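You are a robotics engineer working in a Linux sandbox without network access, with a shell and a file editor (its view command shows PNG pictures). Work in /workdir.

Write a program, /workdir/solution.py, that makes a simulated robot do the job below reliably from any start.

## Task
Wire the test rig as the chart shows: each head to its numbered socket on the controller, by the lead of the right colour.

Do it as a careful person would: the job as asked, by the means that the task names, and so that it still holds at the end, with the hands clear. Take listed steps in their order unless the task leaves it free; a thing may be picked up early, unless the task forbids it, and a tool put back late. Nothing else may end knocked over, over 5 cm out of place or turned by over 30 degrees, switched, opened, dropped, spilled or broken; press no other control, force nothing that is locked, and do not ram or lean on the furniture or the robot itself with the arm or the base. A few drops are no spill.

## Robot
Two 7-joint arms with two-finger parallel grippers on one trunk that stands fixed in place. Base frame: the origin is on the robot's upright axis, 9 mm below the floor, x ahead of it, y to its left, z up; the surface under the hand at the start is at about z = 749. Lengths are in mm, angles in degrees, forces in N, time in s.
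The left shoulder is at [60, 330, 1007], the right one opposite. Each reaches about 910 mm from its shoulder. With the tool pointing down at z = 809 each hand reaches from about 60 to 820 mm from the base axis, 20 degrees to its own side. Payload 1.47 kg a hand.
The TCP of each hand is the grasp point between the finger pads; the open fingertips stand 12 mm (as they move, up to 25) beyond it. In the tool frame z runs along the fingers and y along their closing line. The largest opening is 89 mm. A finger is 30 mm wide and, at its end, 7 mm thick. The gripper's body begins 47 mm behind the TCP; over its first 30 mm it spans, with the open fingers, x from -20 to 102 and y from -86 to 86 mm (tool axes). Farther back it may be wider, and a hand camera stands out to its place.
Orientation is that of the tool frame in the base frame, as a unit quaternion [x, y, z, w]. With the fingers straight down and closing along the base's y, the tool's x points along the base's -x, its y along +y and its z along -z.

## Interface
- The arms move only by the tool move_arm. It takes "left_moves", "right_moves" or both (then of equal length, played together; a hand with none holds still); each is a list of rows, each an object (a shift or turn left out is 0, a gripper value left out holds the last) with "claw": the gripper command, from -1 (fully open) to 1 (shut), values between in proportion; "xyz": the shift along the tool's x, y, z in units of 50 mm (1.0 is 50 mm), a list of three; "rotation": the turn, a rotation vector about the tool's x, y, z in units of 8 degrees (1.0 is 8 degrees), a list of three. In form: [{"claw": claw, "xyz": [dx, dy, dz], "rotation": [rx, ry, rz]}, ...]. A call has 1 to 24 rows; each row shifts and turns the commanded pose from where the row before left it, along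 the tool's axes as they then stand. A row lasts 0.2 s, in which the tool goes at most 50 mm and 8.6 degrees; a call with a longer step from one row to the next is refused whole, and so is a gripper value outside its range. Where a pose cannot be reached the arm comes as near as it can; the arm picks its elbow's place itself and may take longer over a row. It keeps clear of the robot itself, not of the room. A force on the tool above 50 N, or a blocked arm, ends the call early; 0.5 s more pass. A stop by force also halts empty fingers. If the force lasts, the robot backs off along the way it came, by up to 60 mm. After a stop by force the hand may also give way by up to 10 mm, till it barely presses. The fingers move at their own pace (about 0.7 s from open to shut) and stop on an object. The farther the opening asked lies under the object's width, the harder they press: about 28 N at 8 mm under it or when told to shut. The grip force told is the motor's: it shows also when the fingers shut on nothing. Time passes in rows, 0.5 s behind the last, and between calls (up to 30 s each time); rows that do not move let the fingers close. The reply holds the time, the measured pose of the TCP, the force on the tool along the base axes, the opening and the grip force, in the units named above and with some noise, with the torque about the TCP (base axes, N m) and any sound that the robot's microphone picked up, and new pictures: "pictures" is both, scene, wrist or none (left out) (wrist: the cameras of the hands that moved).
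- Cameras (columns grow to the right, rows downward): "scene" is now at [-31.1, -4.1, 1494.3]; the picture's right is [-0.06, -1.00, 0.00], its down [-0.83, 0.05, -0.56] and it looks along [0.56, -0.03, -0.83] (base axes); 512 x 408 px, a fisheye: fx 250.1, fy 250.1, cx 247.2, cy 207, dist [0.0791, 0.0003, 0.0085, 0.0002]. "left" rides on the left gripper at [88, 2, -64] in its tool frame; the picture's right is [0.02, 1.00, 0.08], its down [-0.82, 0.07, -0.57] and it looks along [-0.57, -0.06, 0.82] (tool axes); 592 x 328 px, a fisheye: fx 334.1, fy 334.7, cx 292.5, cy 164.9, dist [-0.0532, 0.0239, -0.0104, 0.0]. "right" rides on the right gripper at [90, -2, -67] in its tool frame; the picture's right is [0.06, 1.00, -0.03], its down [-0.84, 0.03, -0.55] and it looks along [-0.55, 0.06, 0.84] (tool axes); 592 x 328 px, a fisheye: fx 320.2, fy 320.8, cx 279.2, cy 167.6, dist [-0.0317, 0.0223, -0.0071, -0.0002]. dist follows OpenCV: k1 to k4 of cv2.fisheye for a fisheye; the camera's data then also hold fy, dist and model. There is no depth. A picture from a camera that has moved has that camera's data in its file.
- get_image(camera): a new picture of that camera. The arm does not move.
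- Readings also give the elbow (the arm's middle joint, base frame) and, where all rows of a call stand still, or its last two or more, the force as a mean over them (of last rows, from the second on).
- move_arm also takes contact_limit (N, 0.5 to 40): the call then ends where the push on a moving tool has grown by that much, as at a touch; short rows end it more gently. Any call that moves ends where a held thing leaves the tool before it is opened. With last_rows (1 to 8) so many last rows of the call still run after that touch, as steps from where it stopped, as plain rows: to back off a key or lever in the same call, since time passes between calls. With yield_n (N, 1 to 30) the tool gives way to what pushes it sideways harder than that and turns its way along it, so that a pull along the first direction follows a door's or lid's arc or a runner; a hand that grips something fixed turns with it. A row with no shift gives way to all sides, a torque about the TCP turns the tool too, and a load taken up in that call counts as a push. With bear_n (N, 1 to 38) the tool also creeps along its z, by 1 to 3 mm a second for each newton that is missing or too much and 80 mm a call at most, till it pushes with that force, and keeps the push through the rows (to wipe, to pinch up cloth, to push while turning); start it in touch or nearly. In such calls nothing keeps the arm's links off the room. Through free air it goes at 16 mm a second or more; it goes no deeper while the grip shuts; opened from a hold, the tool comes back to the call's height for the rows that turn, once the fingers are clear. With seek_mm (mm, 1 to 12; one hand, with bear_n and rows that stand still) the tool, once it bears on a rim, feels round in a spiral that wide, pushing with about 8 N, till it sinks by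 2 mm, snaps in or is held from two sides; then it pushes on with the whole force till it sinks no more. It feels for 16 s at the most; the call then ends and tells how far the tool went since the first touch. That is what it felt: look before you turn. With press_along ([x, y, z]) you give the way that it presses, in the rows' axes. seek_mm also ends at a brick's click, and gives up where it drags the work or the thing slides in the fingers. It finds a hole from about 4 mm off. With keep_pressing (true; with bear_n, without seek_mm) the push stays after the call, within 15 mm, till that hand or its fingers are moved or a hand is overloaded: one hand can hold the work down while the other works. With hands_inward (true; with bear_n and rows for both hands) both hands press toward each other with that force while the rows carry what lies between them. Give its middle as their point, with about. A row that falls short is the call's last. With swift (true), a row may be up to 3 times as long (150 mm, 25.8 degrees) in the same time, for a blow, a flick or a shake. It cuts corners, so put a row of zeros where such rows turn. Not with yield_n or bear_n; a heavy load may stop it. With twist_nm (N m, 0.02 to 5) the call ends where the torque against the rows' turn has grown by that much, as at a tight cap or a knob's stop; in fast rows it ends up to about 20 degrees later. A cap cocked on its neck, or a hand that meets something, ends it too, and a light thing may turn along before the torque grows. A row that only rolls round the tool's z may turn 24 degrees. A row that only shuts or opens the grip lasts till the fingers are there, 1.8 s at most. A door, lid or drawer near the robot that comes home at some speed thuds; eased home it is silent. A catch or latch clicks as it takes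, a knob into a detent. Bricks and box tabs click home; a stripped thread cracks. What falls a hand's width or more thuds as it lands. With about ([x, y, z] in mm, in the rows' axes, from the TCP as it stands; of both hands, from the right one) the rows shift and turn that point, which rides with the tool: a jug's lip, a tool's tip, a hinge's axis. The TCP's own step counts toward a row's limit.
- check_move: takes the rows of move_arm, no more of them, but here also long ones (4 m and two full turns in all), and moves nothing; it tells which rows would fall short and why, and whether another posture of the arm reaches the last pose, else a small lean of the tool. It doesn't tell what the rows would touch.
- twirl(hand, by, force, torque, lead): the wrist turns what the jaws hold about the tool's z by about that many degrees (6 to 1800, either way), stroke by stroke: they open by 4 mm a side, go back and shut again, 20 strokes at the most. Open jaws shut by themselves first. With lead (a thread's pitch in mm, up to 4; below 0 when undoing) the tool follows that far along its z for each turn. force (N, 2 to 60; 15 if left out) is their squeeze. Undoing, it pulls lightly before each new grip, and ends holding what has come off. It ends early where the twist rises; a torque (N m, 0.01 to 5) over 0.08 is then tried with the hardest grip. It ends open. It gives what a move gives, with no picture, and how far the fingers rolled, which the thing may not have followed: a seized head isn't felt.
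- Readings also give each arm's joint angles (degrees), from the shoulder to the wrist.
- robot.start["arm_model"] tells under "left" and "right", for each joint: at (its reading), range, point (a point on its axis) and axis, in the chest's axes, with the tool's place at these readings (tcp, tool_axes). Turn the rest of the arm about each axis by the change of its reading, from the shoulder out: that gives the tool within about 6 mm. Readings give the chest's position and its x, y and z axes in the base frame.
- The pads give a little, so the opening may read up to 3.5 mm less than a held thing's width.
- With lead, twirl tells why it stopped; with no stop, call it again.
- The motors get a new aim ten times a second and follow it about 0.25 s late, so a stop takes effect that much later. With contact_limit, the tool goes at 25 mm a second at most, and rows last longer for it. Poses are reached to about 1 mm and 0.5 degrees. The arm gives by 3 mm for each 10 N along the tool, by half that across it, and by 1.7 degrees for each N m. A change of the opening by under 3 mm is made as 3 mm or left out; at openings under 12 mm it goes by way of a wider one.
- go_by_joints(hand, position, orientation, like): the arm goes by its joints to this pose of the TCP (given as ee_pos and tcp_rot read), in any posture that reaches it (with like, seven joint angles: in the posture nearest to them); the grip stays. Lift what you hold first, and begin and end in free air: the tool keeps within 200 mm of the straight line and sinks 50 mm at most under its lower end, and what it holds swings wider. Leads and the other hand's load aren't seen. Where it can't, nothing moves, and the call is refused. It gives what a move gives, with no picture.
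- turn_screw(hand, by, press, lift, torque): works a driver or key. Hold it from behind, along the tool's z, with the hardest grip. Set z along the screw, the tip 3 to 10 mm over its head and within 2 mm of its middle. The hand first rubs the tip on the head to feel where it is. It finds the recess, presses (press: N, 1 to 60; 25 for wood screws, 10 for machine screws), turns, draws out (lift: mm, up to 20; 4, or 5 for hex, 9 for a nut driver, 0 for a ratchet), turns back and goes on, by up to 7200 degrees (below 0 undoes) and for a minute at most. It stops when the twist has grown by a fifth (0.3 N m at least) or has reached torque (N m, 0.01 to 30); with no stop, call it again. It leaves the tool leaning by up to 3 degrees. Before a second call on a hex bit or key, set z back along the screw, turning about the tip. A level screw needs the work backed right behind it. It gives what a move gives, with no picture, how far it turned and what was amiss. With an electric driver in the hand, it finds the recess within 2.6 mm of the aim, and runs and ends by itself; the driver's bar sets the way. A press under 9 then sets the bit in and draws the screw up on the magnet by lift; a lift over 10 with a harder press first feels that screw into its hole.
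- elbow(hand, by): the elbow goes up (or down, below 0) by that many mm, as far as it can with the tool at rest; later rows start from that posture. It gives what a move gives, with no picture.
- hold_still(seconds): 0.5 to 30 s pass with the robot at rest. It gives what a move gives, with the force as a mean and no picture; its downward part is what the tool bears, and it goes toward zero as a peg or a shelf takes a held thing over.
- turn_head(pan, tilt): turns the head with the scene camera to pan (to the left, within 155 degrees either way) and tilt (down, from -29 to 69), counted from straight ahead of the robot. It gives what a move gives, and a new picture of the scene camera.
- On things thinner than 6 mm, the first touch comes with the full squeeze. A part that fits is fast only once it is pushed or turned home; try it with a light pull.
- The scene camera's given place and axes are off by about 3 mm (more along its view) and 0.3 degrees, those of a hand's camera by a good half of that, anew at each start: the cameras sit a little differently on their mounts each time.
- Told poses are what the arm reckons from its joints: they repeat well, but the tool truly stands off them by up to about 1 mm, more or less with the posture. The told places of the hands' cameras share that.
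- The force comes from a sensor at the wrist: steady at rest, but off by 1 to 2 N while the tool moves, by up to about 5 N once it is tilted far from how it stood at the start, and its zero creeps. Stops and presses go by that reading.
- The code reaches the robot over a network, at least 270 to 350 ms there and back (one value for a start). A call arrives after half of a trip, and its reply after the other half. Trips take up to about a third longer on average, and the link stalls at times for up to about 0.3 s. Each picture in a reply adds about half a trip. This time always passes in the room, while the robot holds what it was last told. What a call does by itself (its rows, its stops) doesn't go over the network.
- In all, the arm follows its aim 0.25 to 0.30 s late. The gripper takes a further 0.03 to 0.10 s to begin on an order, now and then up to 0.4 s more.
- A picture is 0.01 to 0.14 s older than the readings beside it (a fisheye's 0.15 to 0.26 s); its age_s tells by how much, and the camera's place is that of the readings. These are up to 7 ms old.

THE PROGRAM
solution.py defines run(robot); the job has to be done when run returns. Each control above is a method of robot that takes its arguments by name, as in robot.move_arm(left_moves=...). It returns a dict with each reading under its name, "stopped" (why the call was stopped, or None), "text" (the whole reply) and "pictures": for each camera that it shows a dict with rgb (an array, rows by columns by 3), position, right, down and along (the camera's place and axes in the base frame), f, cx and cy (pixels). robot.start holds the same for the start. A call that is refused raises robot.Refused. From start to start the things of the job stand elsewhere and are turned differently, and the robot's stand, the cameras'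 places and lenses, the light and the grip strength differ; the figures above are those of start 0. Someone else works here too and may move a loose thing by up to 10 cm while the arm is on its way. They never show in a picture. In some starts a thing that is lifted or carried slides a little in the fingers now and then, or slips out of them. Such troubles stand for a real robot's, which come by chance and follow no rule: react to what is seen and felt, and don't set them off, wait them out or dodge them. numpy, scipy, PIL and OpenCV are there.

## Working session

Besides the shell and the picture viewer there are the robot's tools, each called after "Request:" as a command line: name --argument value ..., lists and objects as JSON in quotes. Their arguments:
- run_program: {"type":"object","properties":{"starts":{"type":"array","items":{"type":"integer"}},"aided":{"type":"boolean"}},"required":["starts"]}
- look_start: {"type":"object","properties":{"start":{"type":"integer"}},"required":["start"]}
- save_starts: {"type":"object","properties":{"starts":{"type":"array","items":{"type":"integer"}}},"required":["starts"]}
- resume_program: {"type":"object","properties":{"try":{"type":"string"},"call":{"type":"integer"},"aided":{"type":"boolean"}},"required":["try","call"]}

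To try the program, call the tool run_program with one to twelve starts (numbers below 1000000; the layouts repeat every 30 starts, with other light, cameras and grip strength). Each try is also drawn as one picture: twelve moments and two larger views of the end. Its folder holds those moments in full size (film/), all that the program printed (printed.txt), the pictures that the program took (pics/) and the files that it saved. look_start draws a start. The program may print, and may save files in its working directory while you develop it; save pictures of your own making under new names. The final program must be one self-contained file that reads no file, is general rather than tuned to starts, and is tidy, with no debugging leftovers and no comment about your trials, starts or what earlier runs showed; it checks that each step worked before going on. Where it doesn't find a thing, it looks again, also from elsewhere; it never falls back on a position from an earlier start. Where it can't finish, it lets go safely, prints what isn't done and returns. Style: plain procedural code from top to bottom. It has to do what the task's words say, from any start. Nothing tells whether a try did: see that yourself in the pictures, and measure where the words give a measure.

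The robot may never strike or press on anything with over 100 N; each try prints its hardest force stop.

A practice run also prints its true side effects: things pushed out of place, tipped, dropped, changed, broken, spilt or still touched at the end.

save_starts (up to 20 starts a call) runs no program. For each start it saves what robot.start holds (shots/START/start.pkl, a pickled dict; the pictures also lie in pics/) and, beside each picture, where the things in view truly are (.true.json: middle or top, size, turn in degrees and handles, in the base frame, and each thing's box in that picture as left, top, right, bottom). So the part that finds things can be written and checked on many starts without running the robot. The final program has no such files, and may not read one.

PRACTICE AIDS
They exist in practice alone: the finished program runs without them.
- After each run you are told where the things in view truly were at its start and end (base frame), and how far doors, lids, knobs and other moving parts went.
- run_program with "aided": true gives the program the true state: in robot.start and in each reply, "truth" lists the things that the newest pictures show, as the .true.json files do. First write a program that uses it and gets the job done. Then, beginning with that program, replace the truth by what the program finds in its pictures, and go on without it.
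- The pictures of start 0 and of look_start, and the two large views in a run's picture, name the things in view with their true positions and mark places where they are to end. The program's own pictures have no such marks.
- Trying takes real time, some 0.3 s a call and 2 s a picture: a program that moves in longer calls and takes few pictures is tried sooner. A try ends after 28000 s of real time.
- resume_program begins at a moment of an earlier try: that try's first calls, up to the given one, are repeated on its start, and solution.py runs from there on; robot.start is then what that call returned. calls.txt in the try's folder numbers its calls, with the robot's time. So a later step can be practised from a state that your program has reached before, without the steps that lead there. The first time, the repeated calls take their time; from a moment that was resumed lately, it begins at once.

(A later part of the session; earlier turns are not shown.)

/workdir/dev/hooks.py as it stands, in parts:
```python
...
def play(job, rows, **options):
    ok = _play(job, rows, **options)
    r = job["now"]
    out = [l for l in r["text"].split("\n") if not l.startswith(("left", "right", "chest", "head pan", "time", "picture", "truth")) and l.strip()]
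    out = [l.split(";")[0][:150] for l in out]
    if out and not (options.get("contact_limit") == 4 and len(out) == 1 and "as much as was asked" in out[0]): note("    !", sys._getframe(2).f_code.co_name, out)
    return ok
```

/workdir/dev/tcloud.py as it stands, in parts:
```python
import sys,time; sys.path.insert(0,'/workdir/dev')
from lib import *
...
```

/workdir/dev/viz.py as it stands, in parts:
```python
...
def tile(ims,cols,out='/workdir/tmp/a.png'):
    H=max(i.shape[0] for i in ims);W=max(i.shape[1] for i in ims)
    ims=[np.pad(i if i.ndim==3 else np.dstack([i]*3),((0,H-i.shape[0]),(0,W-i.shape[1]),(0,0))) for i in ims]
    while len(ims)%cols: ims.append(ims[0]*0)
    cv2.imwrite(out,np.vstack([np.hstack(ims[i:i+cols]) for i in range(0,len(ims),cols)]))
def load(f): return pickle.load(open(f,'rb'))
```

Request:
run_program --starts '[0,6,5,18,20,2,16,15]' --aided true

```text
start 0: the program ran to its end; ended at 1282 s after 518 calls; force stops 4, the hardest at 75 N; side effects: none; picture: runs/016_start0/film.png
truly, at the start (base frame, mm): blue lead middle [502.0, -119.0, 752.0]; blue plug middle [575.0, 196.0, 756.0], turned 166.0 degrees; blue plug middle [387.0, -391.0, 756.0], turned -70.0 degrees; red lead middle [408.0, 73.0, 752.0]; red plug middle [379.0, 374.0, 756.0], turned -132.0 degrees; red plug middle [335.0, -227.0, 756.0], turned 169.0 degrees; green lead middle [520.0, -33.0, 753.0]; green plug middle [574.0, 269.0, 756.0], turned 159.0 degrees; green plug middle [552.0, -353.0, 756.0], turned 0.0 degrees; yellow lead middle [494.0, -15.0, 753.0]; yellow plug middle [493.0, 271.0, 756.0], turned -62.0 degrees; yellow plug middle [526.0, -327.0, 756.0], turned -33.0 degrees; white lead middle [342.0, -52.0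, 753.0]; white plug middle [330.0, 262.0, 756.0], turned -161.0 degrees; white plug middle [354.0, -370.0, 756.0], turned 3.0 degrees
truly, at the end (base frame, mm): blue lead middle [482.0, 103.0, 802.0]; blue plug middle [577.0, 316.0, 842.0], turned -91.0 degrees; blue plug middle [561.0, -131.0, 809.0], turned -92.0 degrees; red lead middle [462.0, 11.0, 782.0]; red plug middle [575.0, 255.0, 842.0], turned -81.0 degrees; red plug middle [557.0, -238.0, 809.0], turned -97.0 degrees; green lead middle [473.0, -13.0, 795.0]; green plug middle [573.0, 195.0, 842.0], turned -90.0 degrees; green plug middle [563.0, -77.0, 809.0], turned -92.0 degrees; yellow lead middle [441.0, -67.0, 776.0]; yellow plug middle [571.0, 135.0, 842.0], turned -90.0 degrees; yellow plug middle [555.0, -292.0, 809.0], turned -96.0 degrees; white lead middle [435.0, 2.0, 776.0]; white plug middle [568.0, 75.0, 842.0], turned -89.0 degrees; white plug middle [559.0, -184.0, 809.0], turned -97.0 degrees; thumb nut middle [378.0, 692.0, 755.0], turned -137.0 degrees

start 6: the program ran to its end; ended at 903 s after 356 calls; force stops 0; side effects: none; picture: runs/016_start6/film.png
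truly, at the start (base frame, mm): blue lead middle [400.0, 57.0, 736.0]; blue plug middle [436.0, 355.0, 740.0], turned -171.0 degrees; blue plug middle [424.0, -251.0, 740.0], turned -18.0 degrees; red lead middle [303.0, 78.0, 736.0]; red plug middle [362.0, 385.0, 740.0], turned 158.0 degrees; red plug middle [266.0, -240.0, 740.0], turned 171.0 degrees; green lead middle [532.0, 120.0, 736.0]; green plug middle [551.0, 419.0, 740.0], turned -8.0 degrees; green plug middle [478.0, -177.0, 740.0], turned -176.0 degrees; yellow lead middle [334.0, -40.0, 736.0]; yellow plug middle [372.0, 264.0, 740.0], turned 171.0 degrees; yellow plug middle [294.0, -349.0, 740.0], turned -7.0 degrees; white lead middle [523.0, 202.0, 737.0]; white plug middle [586.0, 513.0, 740.0], turned -165.0 degrees; white plug middle [515.0, -121.0, 740.0], turned 4.0 degrees
truly, at the end (base frame, mm): blue lead middle [454.0, 143.0, 764.0]; blue plug middle [573.0, 387.0, 824.0], turned -93.0 degrees; blue plug middle [532.0, -56.0, 792.0], turned 81.0 degrees; red lead middle [438.0, 97.0, 773.0]; red plug middle [568.0, 329.0, 824.0], turned -93.0 degrees; red plug middle [522.0, -159.0, 792.0], turned 169.0 degrees; green lead middle [427.0, 100.0, 762.0]; green plug middle [562.0, 271.0, 824.0], turned -95.0 degrees; green plug middle [537.0, -4.0, 791.0], turned 95.0 degrees; yellow lead middle [412.0, 14.0, 763.0]; yellow plug middle [557.0, 212.0, 824.0], turned -93.0 degrees; yellow plug middle [518.0, -211.0, 792.0], turned 93.0 degrees; white lead middle [438.0, 45.0, 764.0]; white plug middle [552.0, 154.0, 824.0], turned -95.0 degrees; white plug middle [527.0, -108.0, 792.0], turned -98.0 degrees; thumb nut middle [447.0, 698.0, 740.0], turned -59.0 degrees

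start 5: the program ran to its end; ended at 620 s after 267 calls; force stops 0; side effects: none; picture: runs/016_start5/film.png
truly, at the start (base frame, mm): blue lead middle [424.0, 133.0, 734.0]; blue plug middle [337.0, 445.0, 738.0], turned 13.0 degrees; blue plug middle [414.0, -184.0, 738.0], turned -24.0 degrees; red lead middle [248.0, 160.0, 734.0]; red plug middle [265.0, 470.0, 737.0], turned -24.0 degrees; red plug middle [277.0, -127.0, 738.0], turned -112.0 degrees; green lead middle [498.0, 43.0, 734.0]; green plug middle [494.0, 364.0, 737.0], turned -178.0 degrees; green plug middle [531.0, -233.0, 738.0], turned 61.0 degrees; yellow lead middle [338.0, 35.0, 734.0]; yellow plug middle [300.0, 355.0, 737.0], turned 3.0 degrees; yellow plug middle [373.0, -267.0, 737.0], turned -133.0 degrees; white lead middle [446.0, 241.0, 734.0]; white plug middle [391.0, 555.0, 737.0], turned -7.0 degrees; white plug middle [502.0, -77.0, 737.0], turned -161.0 degrees; thumb nut middle [343.0, 758.0, 737.0], turned -54.0 degrees
truly, at the end (base frame, mm): blue lead middle [391.0, 212.0, 760.0]; blue plug middle [493.0, 442.0, 820.0], turned -87.0 degrees; blue plug middle [515.0, -1.0, 788.0], turned 99.0 degrees; red lead middle [396.0, 144.0, 771.0]; red plug middle [496.0, 385.0, 820.0], turned -86.0 degrees; red plug middle [519.0, -103.0, 788.0], turned -89.0 degrees; green lead middle [498.0, 43.0, 734.0]; green plug middle [494.0, 364.0, 737.0], turned -178.0 degrees; green plug middle [531.0, -233.0, 738.0], turned 61.0 degrees; yellow lead middle [390.0, 48.0, 764.0]; yellow plug middle [502.0, 270.0, 820.0], turned -86.0 degrees; yellow plug middle [523.0, -154.0, 788.0], turned -88.0 degrees; white lead middle [421.0, 125.0, 758.0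]; white plug middle [504.0, 213.0, 820.0], turned -86.0 degrees; white plug middle [518.0, -52.0, 789.0], turned -88.0 degrees; thumb nut middle [343.0, 758.0, 737.0], turned -54.0 degrees

start 18: the program ran to its end; ended at 1290 s after 513 calls; force stops 1, the hardest at 52 N; side effects: none; picture: runs/016_start18/film.png
truly, at the start (base frame, mm): blue lead middle [475.0, -20.0, 737.0]; blue plug middle [458.0, 278.0, 741.0], turned -153.0 degrees; blue plug middle [459.0, -333.0, 741.0], turned 172.0 degrees; red lead middle [374.0, 6.0, 737.0]; red plug middle [357.0, 335.0, 741.0], turned 3.0 degrees; red plug middle [383.0, -323.0, 741.0], turned -175.0 degrees; green lead middle [462.0, 57.0, 738.0]; green plug middle [419.0, 383.0, 741.0], turned -173.0 degrees; green plug middle [501.0, -269.0, 741.0], turned 5.0 degrees; yellow lead middle [311.0, 29.0, 738.0]; yellow plug middle [303.0, 328.0, 741.0], turned -142.0 degrees; yellow plug middle [303.0, -267.0, 741.0], turned -34.0 degrees; white lead middle [436.0, 185.0, 782.0]; white plug middle [331.0, 423.0, 741.0], turned -177.0 degrees; white plug middle [594.0, 153.0, 764.0], turned 157.0 degrees
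truly, at the end (base frame, mm): blue lead middle [396.0, 174.0, 779.0]; blue plug middle [483.0, 384.0, 827.0], turned 95.0 degrees; blue plug middle [516.0, -61.0, 793.0], turned 103.0 degrees; red lead middle [407.0, 78.0, 777.0]; red plug middle [487.0, 325.0, 827.0], turned -86.0 degrees; red plug middle [526.0, -167.0, 794.0], turned -105.0 degrees; green lead middle [357.0, 95.0, 764.0]; green plug middle [492.0, 265.0, 827.0], turned -83.0 degrees; green plug middle [513.0, -8.0, 794.0], turned -88.0 degrees; yellow lead middle [404.0, 12.0, 761.0]; yellow plug middle [497.0, 205.0, 827.0], turned -83.0 degrees; yellow plug middle [530.0, -220.0, 794.0], turned 158.0 degrees; white lead middle [412.0, 43.0, 766.0]; white plug middle [501.0, 145.0, 827.0], turned -87.0 degrees; white plug middle [521.0, -114.0, 794.0], turned 95.0 degrees; cold cap middle [395.0, 679.0, 741.0], turned -92.0 degrees

start 20: the program ran to its end; ended at 905 s after 359 calls; force stops 0; side effects: none; picture: runs/016_start20/film.png
truly, at the start (base frame, mm): blue lead middle [563.0, 137.0, 740.0]; blue plug middle [566.0, 439.0, 742.0], turned 6.0 degrees; blue plug middle [549.0, -151.0, 742.0], turned 27.0 degrees; red lead middle [430.0, -11.0, 739.0]; red plug middle [354.0, 274.0, 742.0], turned -14.0 degrees; red plug middle [409.0, -309.0, 742.0], turned 172.0 degrees; green lead middle [558.0, -38.0, 739.0]; green plug middle [520.0, 268.0, 742.0], turned -13.0 degrees; green plug middle [630.0, -313.0, 742.0], turned -110.0 degrees; yellow lead middle [542.0, 2.0, 739.0]; yellow plug middle [577.0, 281.0, 742.0], turned -159.0 degrees; yellow plug middle [504.0, -298.0, 742.0], turned 32.0 degrees; white lead middle [528.0, 97.0, 741.0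]; white plug middle [539.0, 403.0, 742.0], turned -176.0 degrees; white plug middle [345.0, -74.0, 742.0], turned -94.0 degrees
truly, at the end (base frame, mm): blue lead middle [515.0, 141.0, 766.0]; blue plug middle [617.0, 377.0, 825.0], turned 88.0 degrees; blue plug middle [636.0, -66.0, 794.0], turned -78.0 degrees; red lead middle [524.0, 72.0, 770.0]; red plug middle [620.0, 320.0, 825.0], turned -86.0 degrees; red plug middle [641.0, -168.0, 793.0], turned -91.0 degrees; green lead middle [561.0, 75.0, 762.0]; green plug middle [622.0, 263.0, 824.0], turned 93.0 degrees; green plug middle [634.0, -15.0, 794.0], turned -86.0 degrees; yellow lead middle [517.0, 2.0, 766.0]; yellow plug middle [625.0, 205.0, 825.0], turned 85.0 degrees; yellow plug middle [643.0, -219.0, 793.0], turned 95.0 degrees; white lead middle [522.0, 79.0, 766.0]; white plug middle [627.0, 148.0, 824.0], turned -89.0 degrees; white plug middle [639.0, -117.0, 793.0], turned -87.0 degrees; thumb nut middle [487.0, 690.0, 743.0], turned -136.0 degrees

start 2: the program ran to its end; ended at 708 s after 273 calls; force stops 0; side effects: none; picture: runs/016_start2/film.png
truly, at the start (base frame, mm): blue lead middle [337.0, -36.0, 748.0]; blue plug middle [407.0, 260.0, 751.0], turned -11.0 degrees; blue plug middle [301.0, -335.0, 751.0], turned 152.0 degrees; red lead middle [294.0, 10.0, 747.0]; red plug middle [227.0, 319.0, 751.0], turned 22.0 degrees; red plug middle [279.0, -294.0, 751.0], turned -46.0 degrees; green lead middle [482.0, -42.0, 748.0]; green plug middle [447.0, 267.0, 751.0], turned -139.0 degrees; green plug middle [513.0, -347.0, 751.0], turned -38.0 degrees; yellow lead middle [377.0, -14.0, 748.0]; yellow plug middle [333.0, 281.0, 751.0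], turned -13.0 degrees; yellow plug middle [478.0, -303.0, 751.0], turned -137.0 degrees; white lead middle [391.0, 25.0, 749.0]; white plug middle [370.0, 354.0, 751.0], turned -177.0 degrees; white plug middle [400.0, -304.0, 751.0], turned 2.0 degrees
truly, at the end (base frame, mm): blue lead middle [399.0, 125.0, 777.0]; blue plug middle [498.0, 375.0, 840.0], turned -84.0 degrees; blue plug middle [515.0, -73.0, 806.0], turned -88.0 degrees; red lead middle [406.0, 60.0, 791.0]; red plug middle [501.0, 314.0, 840.0], turned 95.0 degrees; red plug middle [519.0, -182.0, 806.0], turned -80.0 degrees; green lead middle [367.0, 73.0, 776.0]; green plug middle [503.0, 252.0, 840.0], turned 91.0 degrees; green plug middle [513.0, -18.0, 806.0], turned 93.0 degrees; yellow lead middle [403.0, -4.0, 776.0]; yellow plug middle [505.0, 191.0, 840.0], turned -85.0 degrees; yellow plug middle [521.0, -236.0, 806.0], turned 141.0 degrees; white lead middle [365.0, 23.0, 774.0]; white plug middle [508.0, 129.0, 840.0], turned 88.0 degrees; white plug middle [517.0, -127.0, 806.0], turned -88.0 degrees; cold cap middle [390.0, 685.0, 751.0], turned -142.0 degrees

start 16: the program ran to its end; ended at 1713 s after 651 calls; force stops 0; side effects: none; picture: runs/016_start16/film.png
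truly, at the start (base frame, mm): blue lead middle [606.0, -14.0, 747.0]; blue plug middle [655.0, 305.0, 751.0], turned 169.0 degrees; blue plug middle [610.0, -335.0, 751.0], turned 11.0 degrees; red lead middle [444.0, 10.0, 744.0]; red plug middle [464.0, 306.0, 751.0], turned -12.0 degrees; red plug middle [473.0, -290.0, 751.0], turned 160.0 degrees; green lead middle [675.0, 169.0, 747.0]; green plug middle [703.0, 486.0, 751.0], turned 169.0 degrees; green plug middle [663.0, -145.0, 751.0], turned 12.0 degrees; yellow lead middle [526.0, 1.0, 748.0]; yellow plug middle [497.0, 279.0, 752.0], turned 178.0 degrees; yellow plug middle [579.0, -276.0, 751.0], turned 175.0 degrees; white lead middle [567.0, 163.0, 748.0]; white plug middle [559.0, 475.0, 751.0], turned -170.0 degrees; white plug middle [541.0, -134.0, 751.0], turned 5.0 degrees
truly, at the end (base frame, mm): blue lead middle [617.0, 197.0, 769.0]; blue plug middle [731.0, 418.0, 839.0], turned -93.0 degrees; blue plug middle [711.0, -30.0, 805.0], turned 102.0 degrees; red lead middle [618.0, 117.0, 777.0]; red plug middle [728.0, 356.0, 838.0], turned -87.0 degrees; red plug middle [707.0, -138.0, 805.0], turned -95.0 degrees; green lead middle [604.0, 209.0, 779.0]; green plug middle [725.0, 296.0, 840.0], turned 87.0 degrees; green plug middle [714.0, 24.0, 805.0], turned -95.0 degrees; yellow lead middle [590.0, 37.0, 775.0]; yellow plug middle [723.0, 235.0, 839.0], turned -79.0 degrees; yellow plug middle [704.0, -192.0, 806.0], turned -99.0 degrees; white lead middle [601.0, 90.0, 773.0]; white plug middle [720.0, 174.0, 839.0], turned 79.0 degrees; white plug middle [709.0, -84.0, 805.0], turned -99.0 degrees; cold cap middle [677.0, 710.0, 752.0], turned -37.0 degrees

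start 15: the program ran to its end; ended at 1004 s after 405 calls; force stops 11, the hardest at 80 N; side effects: none; picture: runs/016_start15/film.png
truly, at the start (base frame, mm): blue lead middle [377.0, 78.0, 743.0]; blue plug middle [409.0, 393.0, 745.0], turned 177.0 degrees; blue plug middle [383.0, -209.0, 745.0], turned 18.0 degrees; red lead middle [300.0, 190.0, 741.0]; red plug middle [279.0, 489.0, 745.0], turned -26.0 degrees; red plug middle [298.0, -100.0, 745.0], turned -153.0 degrees; green lead middle [459.0, 127.0, 741.0]; green plug middle [458.0, 407.0, 745.0], turned -140.0 degrees; green plug middle [552.0, -149.0, 745.0], turned 14.0 degrees; yellow lead middle [393.0, 162.0, 743.0]; yellow plug middle [348.0, 459.0, 745.0], turned -129.0 degrees; yellow plug middle [472.0, -149.0, 745.0], turned -170.0 degrees; white lead middle [405.0, 211.0, 742.0]; white plug middle [399.0, 540.0, 745.0], turned 1.0 degrees; white plug middle [408.0, -117.0, 745.0], turned 179.0 degrees
truly, at the end (base frame, mm): blue lead middle [409.0, 278.0, 773.0]; blue plug middle [492.0, 519.0, 833.0], turned -86.0 degrees; blue plug middle [526.0, 74.0, 798.0], turned 98.0 degrees; red lead middle [419.0, 234.0, 788.0]; red plug middle [498.0, 459.0, 832.0], turned 95.0 degrees; red plug middle [532.0, -33.0, 798.0], turned -94.0 degrees; green lead middle [391.0, 197.0, 775.0]; green plug middle [502.0, 399.0, 831.0], turned 90.0 degrees; green plug middle [522.0, 127.0, 798.0], turned 95.0 degrees; yellow lead middle [403.0, 139.0, 767.0]; yellow plug middle [506.0, 339.0, 831.0], turned -48.0 degrees; yellow plug middle [538.0, -86.0, 798.0], turned 98.0 degrees; white lead middle [385.0, 193.0, 769.0]; white plug middle [511.0, 279.0, 832.0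], turned -84.0 degrees; white plug middle [530.0, 20.0, 798.0], turned -85.0 degrees; thumb nut middle [292.0, 823.0, 744.0], turned -85.0 degrees
```

```bash
cd /workdir; grep END runs/016_*/log.txt | cut -c1-120; cat > dev/lg.sh <<'E'
#!/bin/bash
# short log: lg.sh dir [all]  (plain successful steps are left out unless "all")
grep -E "STEP|grip|pushed|!|no grasp|no piece|stuck" $1/log.txt | sed -E "s/stopped in row ([0-9]+) \([a-z]* hand\): /r\1 /; s/it sank and bears again, or is held from two sides/sank/; s/the [a-z]* tool went since the first touch: //; s/the force on the tool changed by as much as was asked/F/; s/[()',]//g; s/ +/ /g; s/touched True //; s/ held \[.*//; s/ do_step//; s/move_into_the_open/open/; s/grip [a-z]+ [a-z]+ /grip /; s/ lean .*//; s/\. / /g; s/\.\]/]/g; s/\[ /[/g; s/STEP //" | grep -v "heard: snap" | cut -c1-150 | awk '/crowd/{printf "\n%s",$0;next}{$1="";printf " |%s",$0}END{print ""}' | if [ -z "$2" ]; then grep -vE "crowd [0-9.]+ \| grip short [-0-9.]+ opening [0-9.]+ \| pushed [0-9]+ snap True"; else cat; fi
E
for s in 0 15 18; do echo "== $s"; dev/lg.sh runs/016_start$s | cut -c1-520; done
```

```text
runs/016_start0/log.txt:1282.2 END [] steps 21
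runs/016_start15/log.txt:1003.5 END [] steps 19
runs/016_start16/log.txt:1712.8 END [] steps 23
runs/016_start18/log.txt:1290.1 END [] steps 22
runs/016_start2/log.txt: 707.7 END [] steps 11
runs/016_start20/log.txt: 904.5 END [] steps 15
runs/016_start5/log.txt: 619.9 END [('left', 'green'), ('right', 'green')] steps 12
runs/016_start6/log.txt: 902.9 END [] steps 15
== 0

 32.0 left green cable [-77 136 3] [58 -1] 142 crowd 0.0 | grip short 0.3 opening 3.3
 88.3 right green cable [-104 -40 5] [-36 -3] 216 crowd 0.14 | grip short -1.3 opening 2.7
 138.5 left blue cable [-83 -60 5] [82 -1] 261 crowd 0.0 | grip short 0.2 opening 3.6
 189.4 right yellow cable [-61 -36 2] [-63 0] 300 crowd 0.0 | grip short -1.1 opening 3.6
 305.1 left blue plug [-55 133 7] [14 0] 0 crowd 0.0 | grip short 0.2 opening 13.5 | ! plug_in [r1 F]
 799.3 left blue cable [-174 149 8] [115 -1] 54 crowd 0.01 | grip touched False short -6.7 opening 2.7
 851.4 left blue cable [-227 113 2] [-66 -0] 312 crowd 0.01 | grip short -0.1 opening 3.3 | ! open [r19 F] | ! survey_leads [stops so far: 1 the hardest at 52 N r14 the force on the tool passed its limit at 52 N the readings are from after the stop] | ! survey_leads [stops so far: 2 the hardest at 63 N r5 the force on the tool passed its limit at 63 N the readings are from after the stop] | ! survey_leads [stops so far: 3 the hardest at 75 N r3 the force on the tool passed its limit at 75 N the readings are from af
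 904.5 right green plug [-136 92 7] [232 0] 0 crowd 1.5 | ! look_closely [stops so far: 4 the hardest at 75 N r3 the force on the tool passed its limit at 62 N the readings are from after the stop] | no piece | ! let_go [heard: pop stops so far: 4 the hardest at 75 N] | ! let_go [stops so far: 4 the hardest at 75 N] | ! survey_leads [stops so far: 4 the hardest at 75 N] | ! survey_leads [stops so far: 4 the hardest at 75 N] | ! survey_leads [stops so far: 4 the hardest at 75 N]
 924.4 left blue plug [-150 202 7] [36 0] 0 crowd 0.78 | ! look_closely [stops so far: 4 the hardest at 75 N] | ! look_closely [stops so far: 4 the hardest at 75 N] | ! take [stops so far: 4 the hardest at 75 N] | ! take [stops so far: 4 the hardest at 75 N] | ! take [stops so far: 4 the hardest at 75 N] | grip touched False short -7.2 opening 13.2 | ! plug_in [stops so far: 4 the hardest at 75 N] | ! plug_in [stops so far: 4 the hardest at 75 N] | ! plug_in [stops so far: 4 the hardest at 75 N] | ! push_home [stop
1032.8 left blue plug [-181 339 7] [76 0] 0 crowd 0.03 | ! look_closely [stops so far: 4 the hardest at 75 N] | ! look_closely [stops so far: 4 the hardest at 75 N] | ! take [stops so far: 4 the hardest at 75 N] | ! take [stops so far: 4 the hardest at 75 N r5 F] | ! [stops so far: 4 the hardest at 75 N] | ! take [stops so far: 4 the hardest at 75 N] | grip short -0.2 opening 13.5 | ! plug_in [stops so far: 4 the hardest at 75 N] | ! plug_in [stops so far: 4 the hardest at 75 N] | ! plug_in [stops so far: 4 the har
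1088.7 right green cable [-246 16 11] [33 5] 92 crowd 0.0 | ! look_closely [stops so far: 4 the hardest at 75 N] | ! look_closely [stops so far: 4 the hardest at 75 N] | ! take [stops so far: 4 the hardest at 75 N] | ! take [stops so far: 4 the hardest at 75 N] | ! take [stops so far: 4 the hardest at 75 N] | grip touched False short -6.6 opening 2.7 | ! open [stops so far: 4 the hardest at 75 N] | ! lay_down [stops so far: 4 the hardest at 75 N] | ! lay_down [stops so far: 4 the hardest at 75 N] | ! let_go [stops 
1148.5 right green plug [-178 -308 7] [279 0] 0 crowd 0.05 | ! look_closely [stops so far: 4 the hardest at 75 N] | ! look_closely [stops so far: 4 the hardest at 75 N] | ! take [stops so far: 4 the hardest at 75 N] | ! take [stops so far: 4 the hardest at 75 N r6 F] | ! [stops so far: 4 the hardest at 75 N] | ! take [stops so far: 4 the hardest at 75 N] | grip short -0.7 opening 13.5 | ! plug_in [stops so far: 4 the hardest at 75 N] | ! plug_in [stops so far: 4 the hardest at 75 N] | ! plug_in [stops so far: 4 the
1223.4 right blue plug [-122 -23 7] [256 0] 0 crowd 1.18 | ! look_closely [stops so far: 4 the hardest at 75 N] | ! look_closely [stops so far: 4 the hardest at 75 N] | ! take [stops so far: 4 the hardest at 75 N] | ! take [stops so far: 4 the hardest at 75 N r5 F] | ! [stops so far: 4 the hardest at 75 N] | ! take [stops so far: 4 the hardest at 75 N] | grip short 2.4 opening 13.5 | ! plug_in [stops so far: 4 the hardest at 75 N] | ! plug_in [stops so far: 4 the hardest at 75 N] | ! plug_in [stops so far: 4 the ha
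== 15

 94.8 right green cable [-108 -166 4] [-78 3] 221 crowd 1.26 | grip short -0.1 opening 5.8
 648.9 left blue plug [-112 195 7] [74 0] 0 crowd 0.88 | grip short 0.0 opening 13.7 | ! plug_in [r11 F] | ! open [r2 F] | ! survey_leads [stops so far: 1 the hardest at 76 N r2 the force on the tool passed its limit at 76 N the readings are from after the stop] | ! survey_leads [stops so far: 2 the hardest at 80 N r2 the force on the tool passed its limit at 80 N the readings are from after the stop] | ! survey_leads [stops so far: 3 the hardest at 80 N r3 the force on the tool passed its limit at 79 N the reading
 696.9 left blue plug [-101 261 7] [15 0] 0 crowd 0.0 | ! look_closely [stops so far: 4 the hardest at 80 N r3 the force on the tool passed its limit at 75 N the readings are from after the stop] | no piece | ! let_go [stops so far: 4 the hardest at 80 N] | ! let_go [stops so far: 5 the hardest at 80 N r3 the force on the tool passed its limit at 60 N the readings are from after the stop] | ! survey_leads [stops so far: 6 the hardest at 80 N r3 the force on the tool passed its limit at 61 N the readings are from af
 712.4 left blue plug [-98 262 7] [15 0] 0 crowd 0.0 | ! look_closely [stops so far: 9 the hardest at 80 N r3 the force on the tool passed its limit at 70 N the readings are from after the stop] | no piece | ! let_go [stops so far: 9 the hardest at 80 N] | ! let_go [stops so far: 10 the hardest at 80 N r3 the force on the tool passed its limit at 57 N the readings are from after the stop] | ! survey_leads [heard: pop stops so far: 11 the hardest at 80 N r3 the force on the tool passed its limit at 80 N the readings
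 727.4 left blue cable [-167 240 3] [34 3] 75 crowd 0.0 | ! look_closely [heard: thud stops so far: 11 the hardest at 80 N] | ! look_closely [stops so far: 11 the hardest at 80 N] | ! take [stops so far: 11 the hardest at 80 N] | ! take [stops so far: 11 the hardest at 80 N r6 F] | ! [stops so far: 11 the hardest at 80 N] | ! take [stops so far: 11 the hardest at 80 N] | grip short 0.2 opening 3.6 | ! open [stops so far: 11 the hardest at 80 N] | ! lay_down [stops so far: 11 the hardest at 80 N] | ! lay_down [stops
 776.4 left blue plug [-217 337 7] [51 0] 0 crowd 0.12 | ! look_closely [stops so far: 11 the hardest at 80 N] | ! look_closely [stops so far: 11 the hardest at 80 N] | ! take [stops so far: 11 the hardest at 80 N] | ! take [stops so far: 11 the hardest at 80 N r5 F] | ! [stops so far: 11 the hardest at 80 N] | ! take [stops so far: 11 the hardest at 80 N] | grip short 0.1 opening 13.3 | ! plug_in [stops so far: 11 the hardest at 80 N] | ! plug_in [stops so far: 11 the hardest at 80 N] | ! plug_in [stops so far: 11
 852.2 left red plug [-286 271 7] [134 0] 0 crowd 0.02 | ! look_closely [stops so far: 12 the hardest at 80 N "r9 the arm was blocked arm near the robots body"] | no piece | ! let_go [stops so far: 12 the hardest at 80 N] | ! let_go [stops so far: 12 the hardest at 80 N] | ! survey_leads [stops so far: 12 the hardest at 80 N] | ! survey_leads [stops so far: 12 the hardest at 80 N] | ! survey_leads [stops so far: 12 the hardest at 80 N]
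 873.5 left red plug [-285 271 7] [132 0] 0 crowd 0.14 | ! look_closely [stops so far: 13 the hardest at 80 N "r8 the arm was blocked arm near the robots body"] | no piece | ! let_go [stops so far: 13 the hardest at 80 N] | ! let_go [stops so far: 13 the hardest at 80 N] | ! survey_leads [stops so far: 13 the hardest at 80 N] | ! survey_leads [stops so far: 13 the hardest at 80 N] | ! survey_leads [stops so far: 13 the hardest at 80 N]
 894.6 left red cable [-290 193 29] [60 -3] 82 crowd 0.0 | ! look_closely [stops so far: 13 the hardest at 80 N] | ! look_closely [stops so far: 13 the hardest at 80 N] | ! take [stops so far: 13 the hardest at 80 N] | ! take [stops so far: 13 the hardest at 80 N] | ! take [stops so far: 13 the hardest at 80 N] | grip touched False short -6.9 opening 3.2 | ! open [stops so far: 13 the hardest at 80 N] | ! lay_down [stops so far: 13 the hardest at 80 N] | ! lay_down [stops so far: 13 the hardest at 80 N] | ! let_go 
 942.9 left red plug [-193 253 7] [169 0] 0 crowd 0.07 | ! look_closely [stops so far: 13 the hardest at 80 N] | ! look_closely [stops so far: 13 the hardest at 80 N] | ! take [stops so far: 13 the hardest at 80 N] | ! take [stops so far: 13 the hardest at 80 N r6 F] | ! [stops so far: 13 the hardest at 80 N] | ! take [stops so far: 13 the hardest at 80 N] | grip short 0.1 opening 13.3 | ! plug_in [stops so far: 13 the hardest at 80 N] | ! plug_in [stops so far: 13 the hardest at 80 N] | ! plug_in [stops so far: 13
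== 18

 23.1 left blue cable [-79 -46 4] [73 2] 255 crowd 0.0 | grip short -0.7 opening 3.2
 74.2 right white cable [-112 10 4] [-56 2] 306 crowd 0.01 | grip short -0.5 opening 3.2 | ! open [r6 F]
 129.5 right white cable [-47 5 8] [-2 3] 91 crowd 0.09 | grip short -0.4 opening 3.2
 193.1 right green cable [-68 -28 3] [-66 0] 315 crowd 0.0 | grip short -0.2 opening 2.8
 637.3 left blue cable [-284 20 9] [58 4] 263 crowd 0.02 | grip touched False short -7.5 opening 3.2
 678.7 left blue cable [-225 100 5] [18 0] 169 crowd 0.0 | grip short 3.0 opening 0.0
 711.6 left blue cable [-256 -51 4] [144 -7] 289 crowd 0.02 | grip short -0.5 opening 3.5 | ! open [r8 F]
 756.7 left blue cable [-251 83 7] [63 -10] 199 crowd 0.08 | grip short -6.6 opening 3.2
 855.3 left blue cable [-191 100 13] [-23 2] 133 crowd 0.0 | grip touched False short -7.4 opening 2.8
 970.8 left blue cable [-63 -124 61] [-28 -1] 64 crowd 0.0 | ! look_closely [heard: thud] | grip touched False short -7.1 opening 2.8 | ! open [r1 F] | ! lay_down [r1 F]
1008.7 left red cable [-143 159 3] [88 -0] 74 crowd 0.0 | grip short -0.4 opening 3.5
1117.8 left red plug [-211 213 7] [156 0] 0 crowd 0.07 | ! look_closely [stops so far: 1 the hardest at 52 N] | ! look_closely [stops so far: 1 the hardest at 52 N] | ! take [stops so far: 1 the hardest at 52 N] | ! take [stops so far: 1 the hardest at 52 N r6 F] | ! [stops so far: 1 the hardest at 52 N] | ! take [stops so far: 1 the hardest at 52 N] | grip short -0.6 opening 13.5 | ! plug_in [stops so far: 1 the hardest at 52 N] | ! plug_in [stops so far: 1 the hardest at 52 N] | ! plug_in [stops so far: 1 the har
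1235.0 left red plug [-136 210 7] [-2 0] 0 crowd 0.65 | ! look_closely [stops so far: 1 the hardest at 52 N] | ! look_closely [stops so far: 1 the hardest at 52 N] | ! take [stops so far: 1 the hardest at 52 N] | ! take [stops so far: 1 the hardest at 52 N r5 F] | ! [stops so far: 1 the hardest at 52 N] | ! take [stops so far: 1 the hardest at 52 N] | grip short 3.3 opening 13.5 | ! plug_in [stops so far: 1 the hardest at 52 N] | ! plug_in [stops so far: 1 the hardest at 52 N] | ! plug_in [stops so far: 1 the harde
```

```bash
cd /workdir && sed -i 's/"time", "picture", "truth")/"time", "picture", "truth", "stops so far")/' dev/hooks.py && sed -i -E "/! [a-z_<>]+ \['stops so far[^']*'(, 'stopped in row [0-9]+ \([a-z]+ hand\): the force on the tool changed by as much as was asked')?\]/{/take|stops so far[^']*'\]/d}; s/'stops so far[^']*',? ?//" runs/016_*/log.txt
awk '$1>880 && $1<925' runs/016_start0/log.txt | cut -c1-210 | grep -v plugs; echo; awk '$1>648 && $1<700' runs/016_start15/log.txt | cut -c1-210| grep -v plugs; ls runs/016_start15/film runs/016_start0/film | tr '\n' ' '
cat > dev/sh.py <<'E'
import sys; sys.path.insert(0,'/workdir/dev')
from lib import *
# sh.py [zoom] run:id,id ...
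a=sys.argv[1:];z=float(a.pop(0));ims=[]
for x in a:
    run,ids=x.split(':')
    for i in ids.split(','):
        f=glob.glob('/workdir/runs/%s/w%03d_*.pkl'%(run,int(i)))[0];d=load(f)
        im=cv2.resize((255*(d['pic']['rgb'][...,::-1]/255.)**.65).astype(np.uint8),None,fx=z,fy=z,interpolation=cv2.INTER_AREA)
        cv2.putText(im,'%s %s %.0f'%(run[9:],f.split('/')[-1][:-4],d['time']),(2,12),0,.4,(0,255,255));ims.append(im)
tile(ims,max(1,int(1300/ims[0].shape[1])))
E
```

```text
 884.5     ! move_into_the_open ['stopped in row 19 (left hand): the force on the tool changed by as much as was asked']
 898.0     ! survey_leads ['stopped in row 14 (left hand): the force on the tool passed its limit at 52 N (the readings are from after the stop)']
 898.0   pic 154 survey_leads
 901.8     ! survey_leads ['stopped in row 5 (left hand): the force on the tool passed its limit at 63 N (the readings are from after the stop)']
 901.8   pic 156 survey_leads
 904.5     ! survey_leads ['stopped in row 3 (left hand): the force on the tool passed its limit at 75 N (the readings are from after the stop)']
 904.5   pic 158 survey_leads
 904.5 STEP ('right', 'green') plug [-136.   92.    7.] [232.   0.] 0 crowd 1.5
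 911.4     ! look_closely ['stopped in row 3 (left hand): the force on the tool passed its limit at 62 N (the readings are from after the stop)']
 911.4 no piece
 912.9     ! let_go ['heard: pop', ]
 918.1   pic 160 survey_leads
 920.8   pic 162 survey_leads
 924.4   pic 164 survey_leads
 924.4 STEP ('left', 'blue') plug [-150.  202.    7.] [36.  0.] 0 crowd 0.78

 648.9   pic 114 survey_leads
 648.9 STEP ('left', 'blue') plug [-112.  195.    7.] [74.  0.] 0 crowd 0.88
 655.0   pic 115 spot_again blue plug [404.0, 399.0, 745.0] tilt 90 in tool [ -6.8 -94.2 174.8]
 655.0 spot plug 0.83 [404.8 397.8 744.6  75.6   0. ]
 658.3   pic 116 spot_again blue plug [404.0, 399.0, 745.0] tilt 90 in tool [-5.7  1.  88.4]
 658.3 spot plug 0.0 None
 666.9 grip left blue touched True short 0.0 opening 13.7 held [-6.2  0.  20.4] angles [76.1  0.2  0.4]
 677.4     ! plug_in ['stopped in row 11 (left hand): the force on the tool changed by as much as was asked']
 679.3     ! move_into_the_open ['stopped in row 2 (left hand): the force on the tool changed by as much as was asked']
 693.0     ! survey_leads ['stopped in row 2 (left hand): the force on the tool passed its limit at 76 N (the readings are from after the stop)']
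 693.0   pic 118 survey_leads
 695.2     ! survey_leads ['stopped in row 2 (left hand): the force on the tool passed its limit at 80 N (the readings are from after the stop)']
 695.2   pic 120 survey_leads
 696.9     ! survey_leads ['stopped in row 3 (left hand): the force on the tool passed its limit at 79 N (the readings are from after the stop)']
 696.9   pic 122 survey_leads
 696.9 STEP ('left', 'blue') plug [-101.  261.    7.] [15.  0.] 0 crowd 0.0
runs/016_start0/film: 00_0s.png 01_39s.png 02_78s.png 03_132s.png 04_208s.png 05_282s.png 06_418s.png 07_525s.png 08_728s.png 09_1043s.png 10_1156s.png 11_1282s.png  runs/016_start15/film: 00_0s.png 01_36s.png 02_78s.png 03_112s.png 04_188s.png 05_235s.png 06_325s.png 07_415s.png 08_591s.png 09_811s.png 10_900s.png 11_1004s.png 
```

```bash
cd /workdir && python3 dev/sh.py 1 016_start0:152,153,155,157 016_start15:116,117,119,121
```

```text
(no output)
```

View /workdir/tmp/a.png

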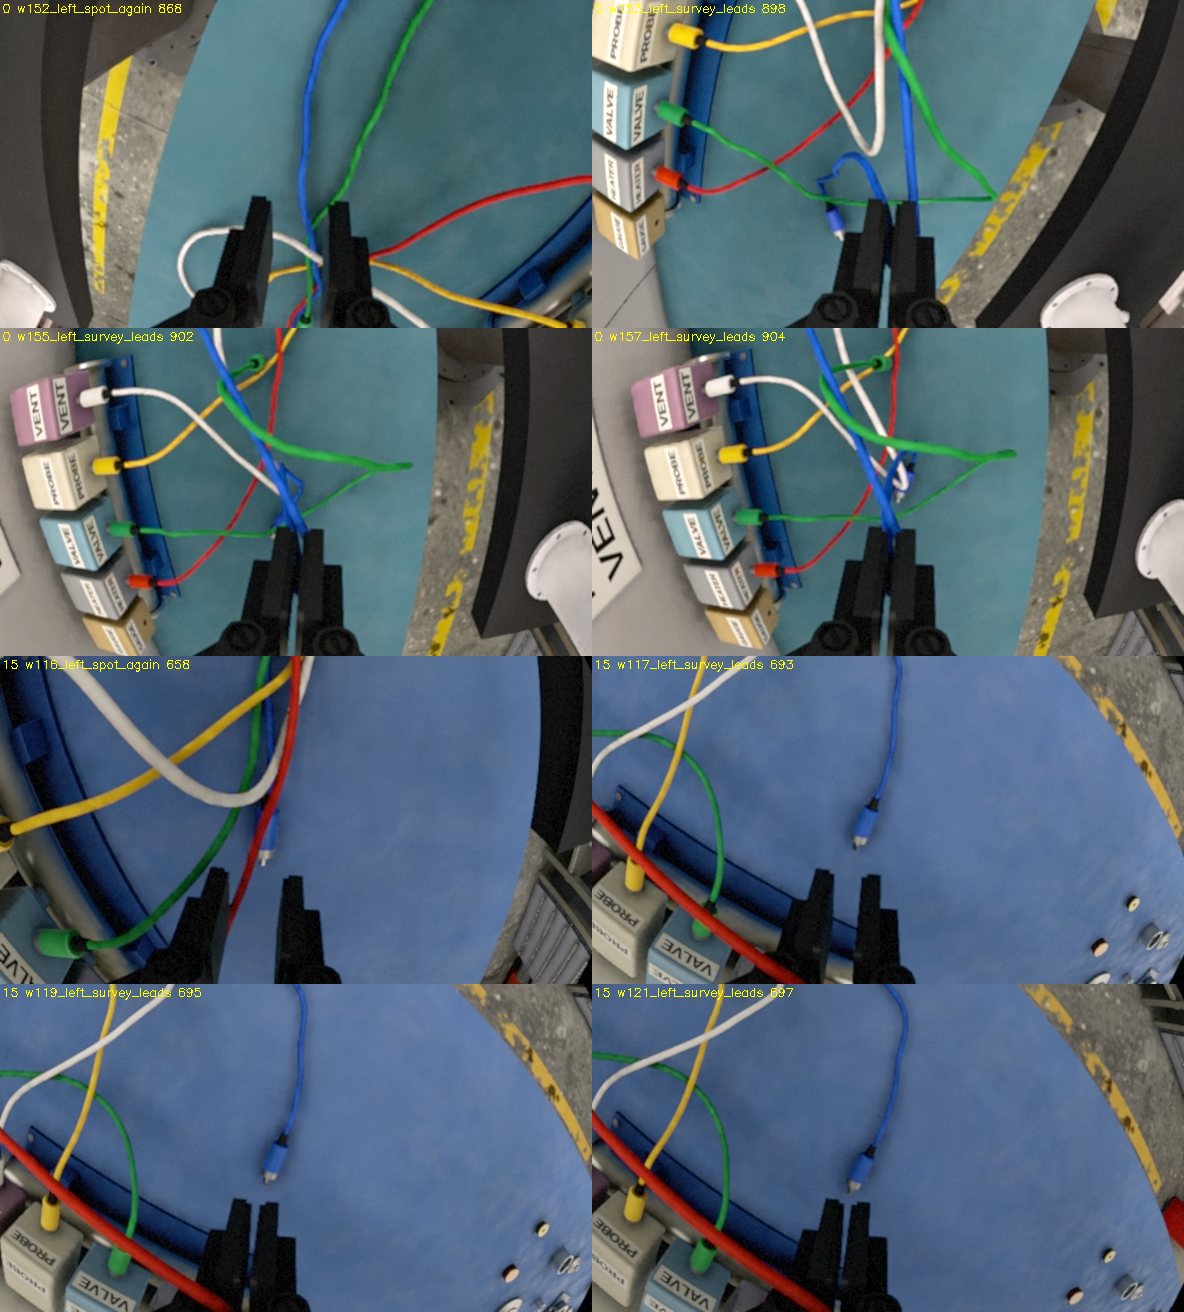

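```bash
cd /workdir
for s in 5 16; do echo "== $s"; dev/lg.sh runs/016_start$s | cut -c1-330; done; grep plugs runs/016_start5/log.txt | sed -n '1p;2p;10p' | cut -c1-260; python3 dev/sh.py 1 016_start15:118,120 016_start5:11,13,15,14
```

```text
== 5

== 16

 24.4 left green cable [-87 -123 3] [81 1] 501 crowd 0.0 | grip short -1.9 opening 3.2
 77.4 left green cable [-160 58 3] [40 1] 329 crowd 0.0 | grip short -1.7 opening 3.6
 125.3 left green cable [-116 301 2] [32 0] 88 crowd 0.0 | grip short -1.8 opening 3.2
 463.3 left green plug [-242 325 7] [114 0] 0 crowd 0.05 | grip short -2.1 opening 13.6 | pushed 38 snap False [5.7 3.0 0.7 0.8 0.2 0.2 0.6] | stuck [-1 0.7 2.4] | ! [[3.0 0.8 1.6] r4 sank] | pushed 14 snap False [0.2 0.5] | stuck [-2.9 0.6 2 ]
 838.7 left green cable [-145 268 5] [22 0] 45 crowd 0.0 | grip short -2.3 opening 3.2
 893.6 left green plug [-176 346 7] [77 0] 0 crowd 0.02 | grip short -2.0 opening 13.6 | pushed 38 snap False [5.6 2.9 1.4 0.5 0.2 0.1 0.6] | stuck [-1.1 0.6 0.9] | ! [[2.0 1.0 -0.5]] | pushed 14 snap False [0.4 0.8] | stuck [-2.6 0.7 0.2]
1084.8 left green cable [-218 260 3] [3 4] 121 crowd 0.0 | no grasp | no piece
1108.5 left green cable [-176 255 19] [-11 11] 79 crowd 0.0 | grip touched False short -7.1 opening 2.8
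1162.6 left green plug [-186 329 7] [69 0] 0 crowd 0.08 | grip short -2.0 opening 13.6 | pushed 38 snap False [10.0 2.0 2.0 0.4 0.5 1.3 1.5] | stuck [5.5 1.4 4 ] | ! [[2.9 1.2 3.3] r4 sank] | pushed 14 snap False [0.1 0.3] | stuck [4.1 1.1 3.9]
1293.8 left green plug [-223 335 7] [89 0] 0 crowd 0.12 | grip short -1.9 opening 13.6 | pushed 14 snap False [9.7 0.7] | stuck [-1.5 0.5 -0 ] | ! [[2.9 1.2 3.0] r4 sank] | pushed 14 snap False [0.2 0.5] | stuck [1.5 0.7 3.5]
1408.1 left green plug [-178 334 7] [92 0] 0 crowd 0.11 | grip short -1.9 opening 13.2 | pushed 38 snap False [11.6 2.5 0.6 0.2 1.1 0.9 0.9] | stuck [5.3 1.1 3.7] | ! [[2.8 0.8 3.2] r4 sank] | pushed 14 snap False [0.1 0.4] | stuck [3.8 0.9 4 ]
1537.9 left green cable [-246 242 2] [31 -0] 97 crowd 0.0 | grip short -1.8 opening 3.6
1589.5 left green cable [-207 219 3] [11 1] 127 crowd 0.0 | grip short -1.8 opening 3.6
  29.8 plugs {'lb': [-169, 317, 102], 'rb': [-123, -319, -111], 'lr': [-238, 345, 66], 'rr': [-255, -253, -22], 'lg': [-15, 226, 90], 'rg': [-8, -371, -31], 'ly': [-210, 228, 94], 'ry': [-167, -398, -45], 'lw': [-109, 423, 84], 'rw': [-32, -213, -68]} {'rbc': 
 108.3 plugs {'lb': [-169, 317, 103], 'rb': [-123, -318, -111], 'lr': [-239, 343, 65], 'rr': [-255, -254, -22], 'lg': [-15, 226, 90], 'rg': [-8, -371, -29], 'ly': [-209, 227, 93], 'ry': [-167, -398, -44], 'rw': [-56, -199, -84]} {'lbc': 2.9, 'rbc': 2.9, 'rwc':
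 550.8 plugs {'lg': [-13, 227, 92], 'rg': [-7, -371, -29]} {}
```

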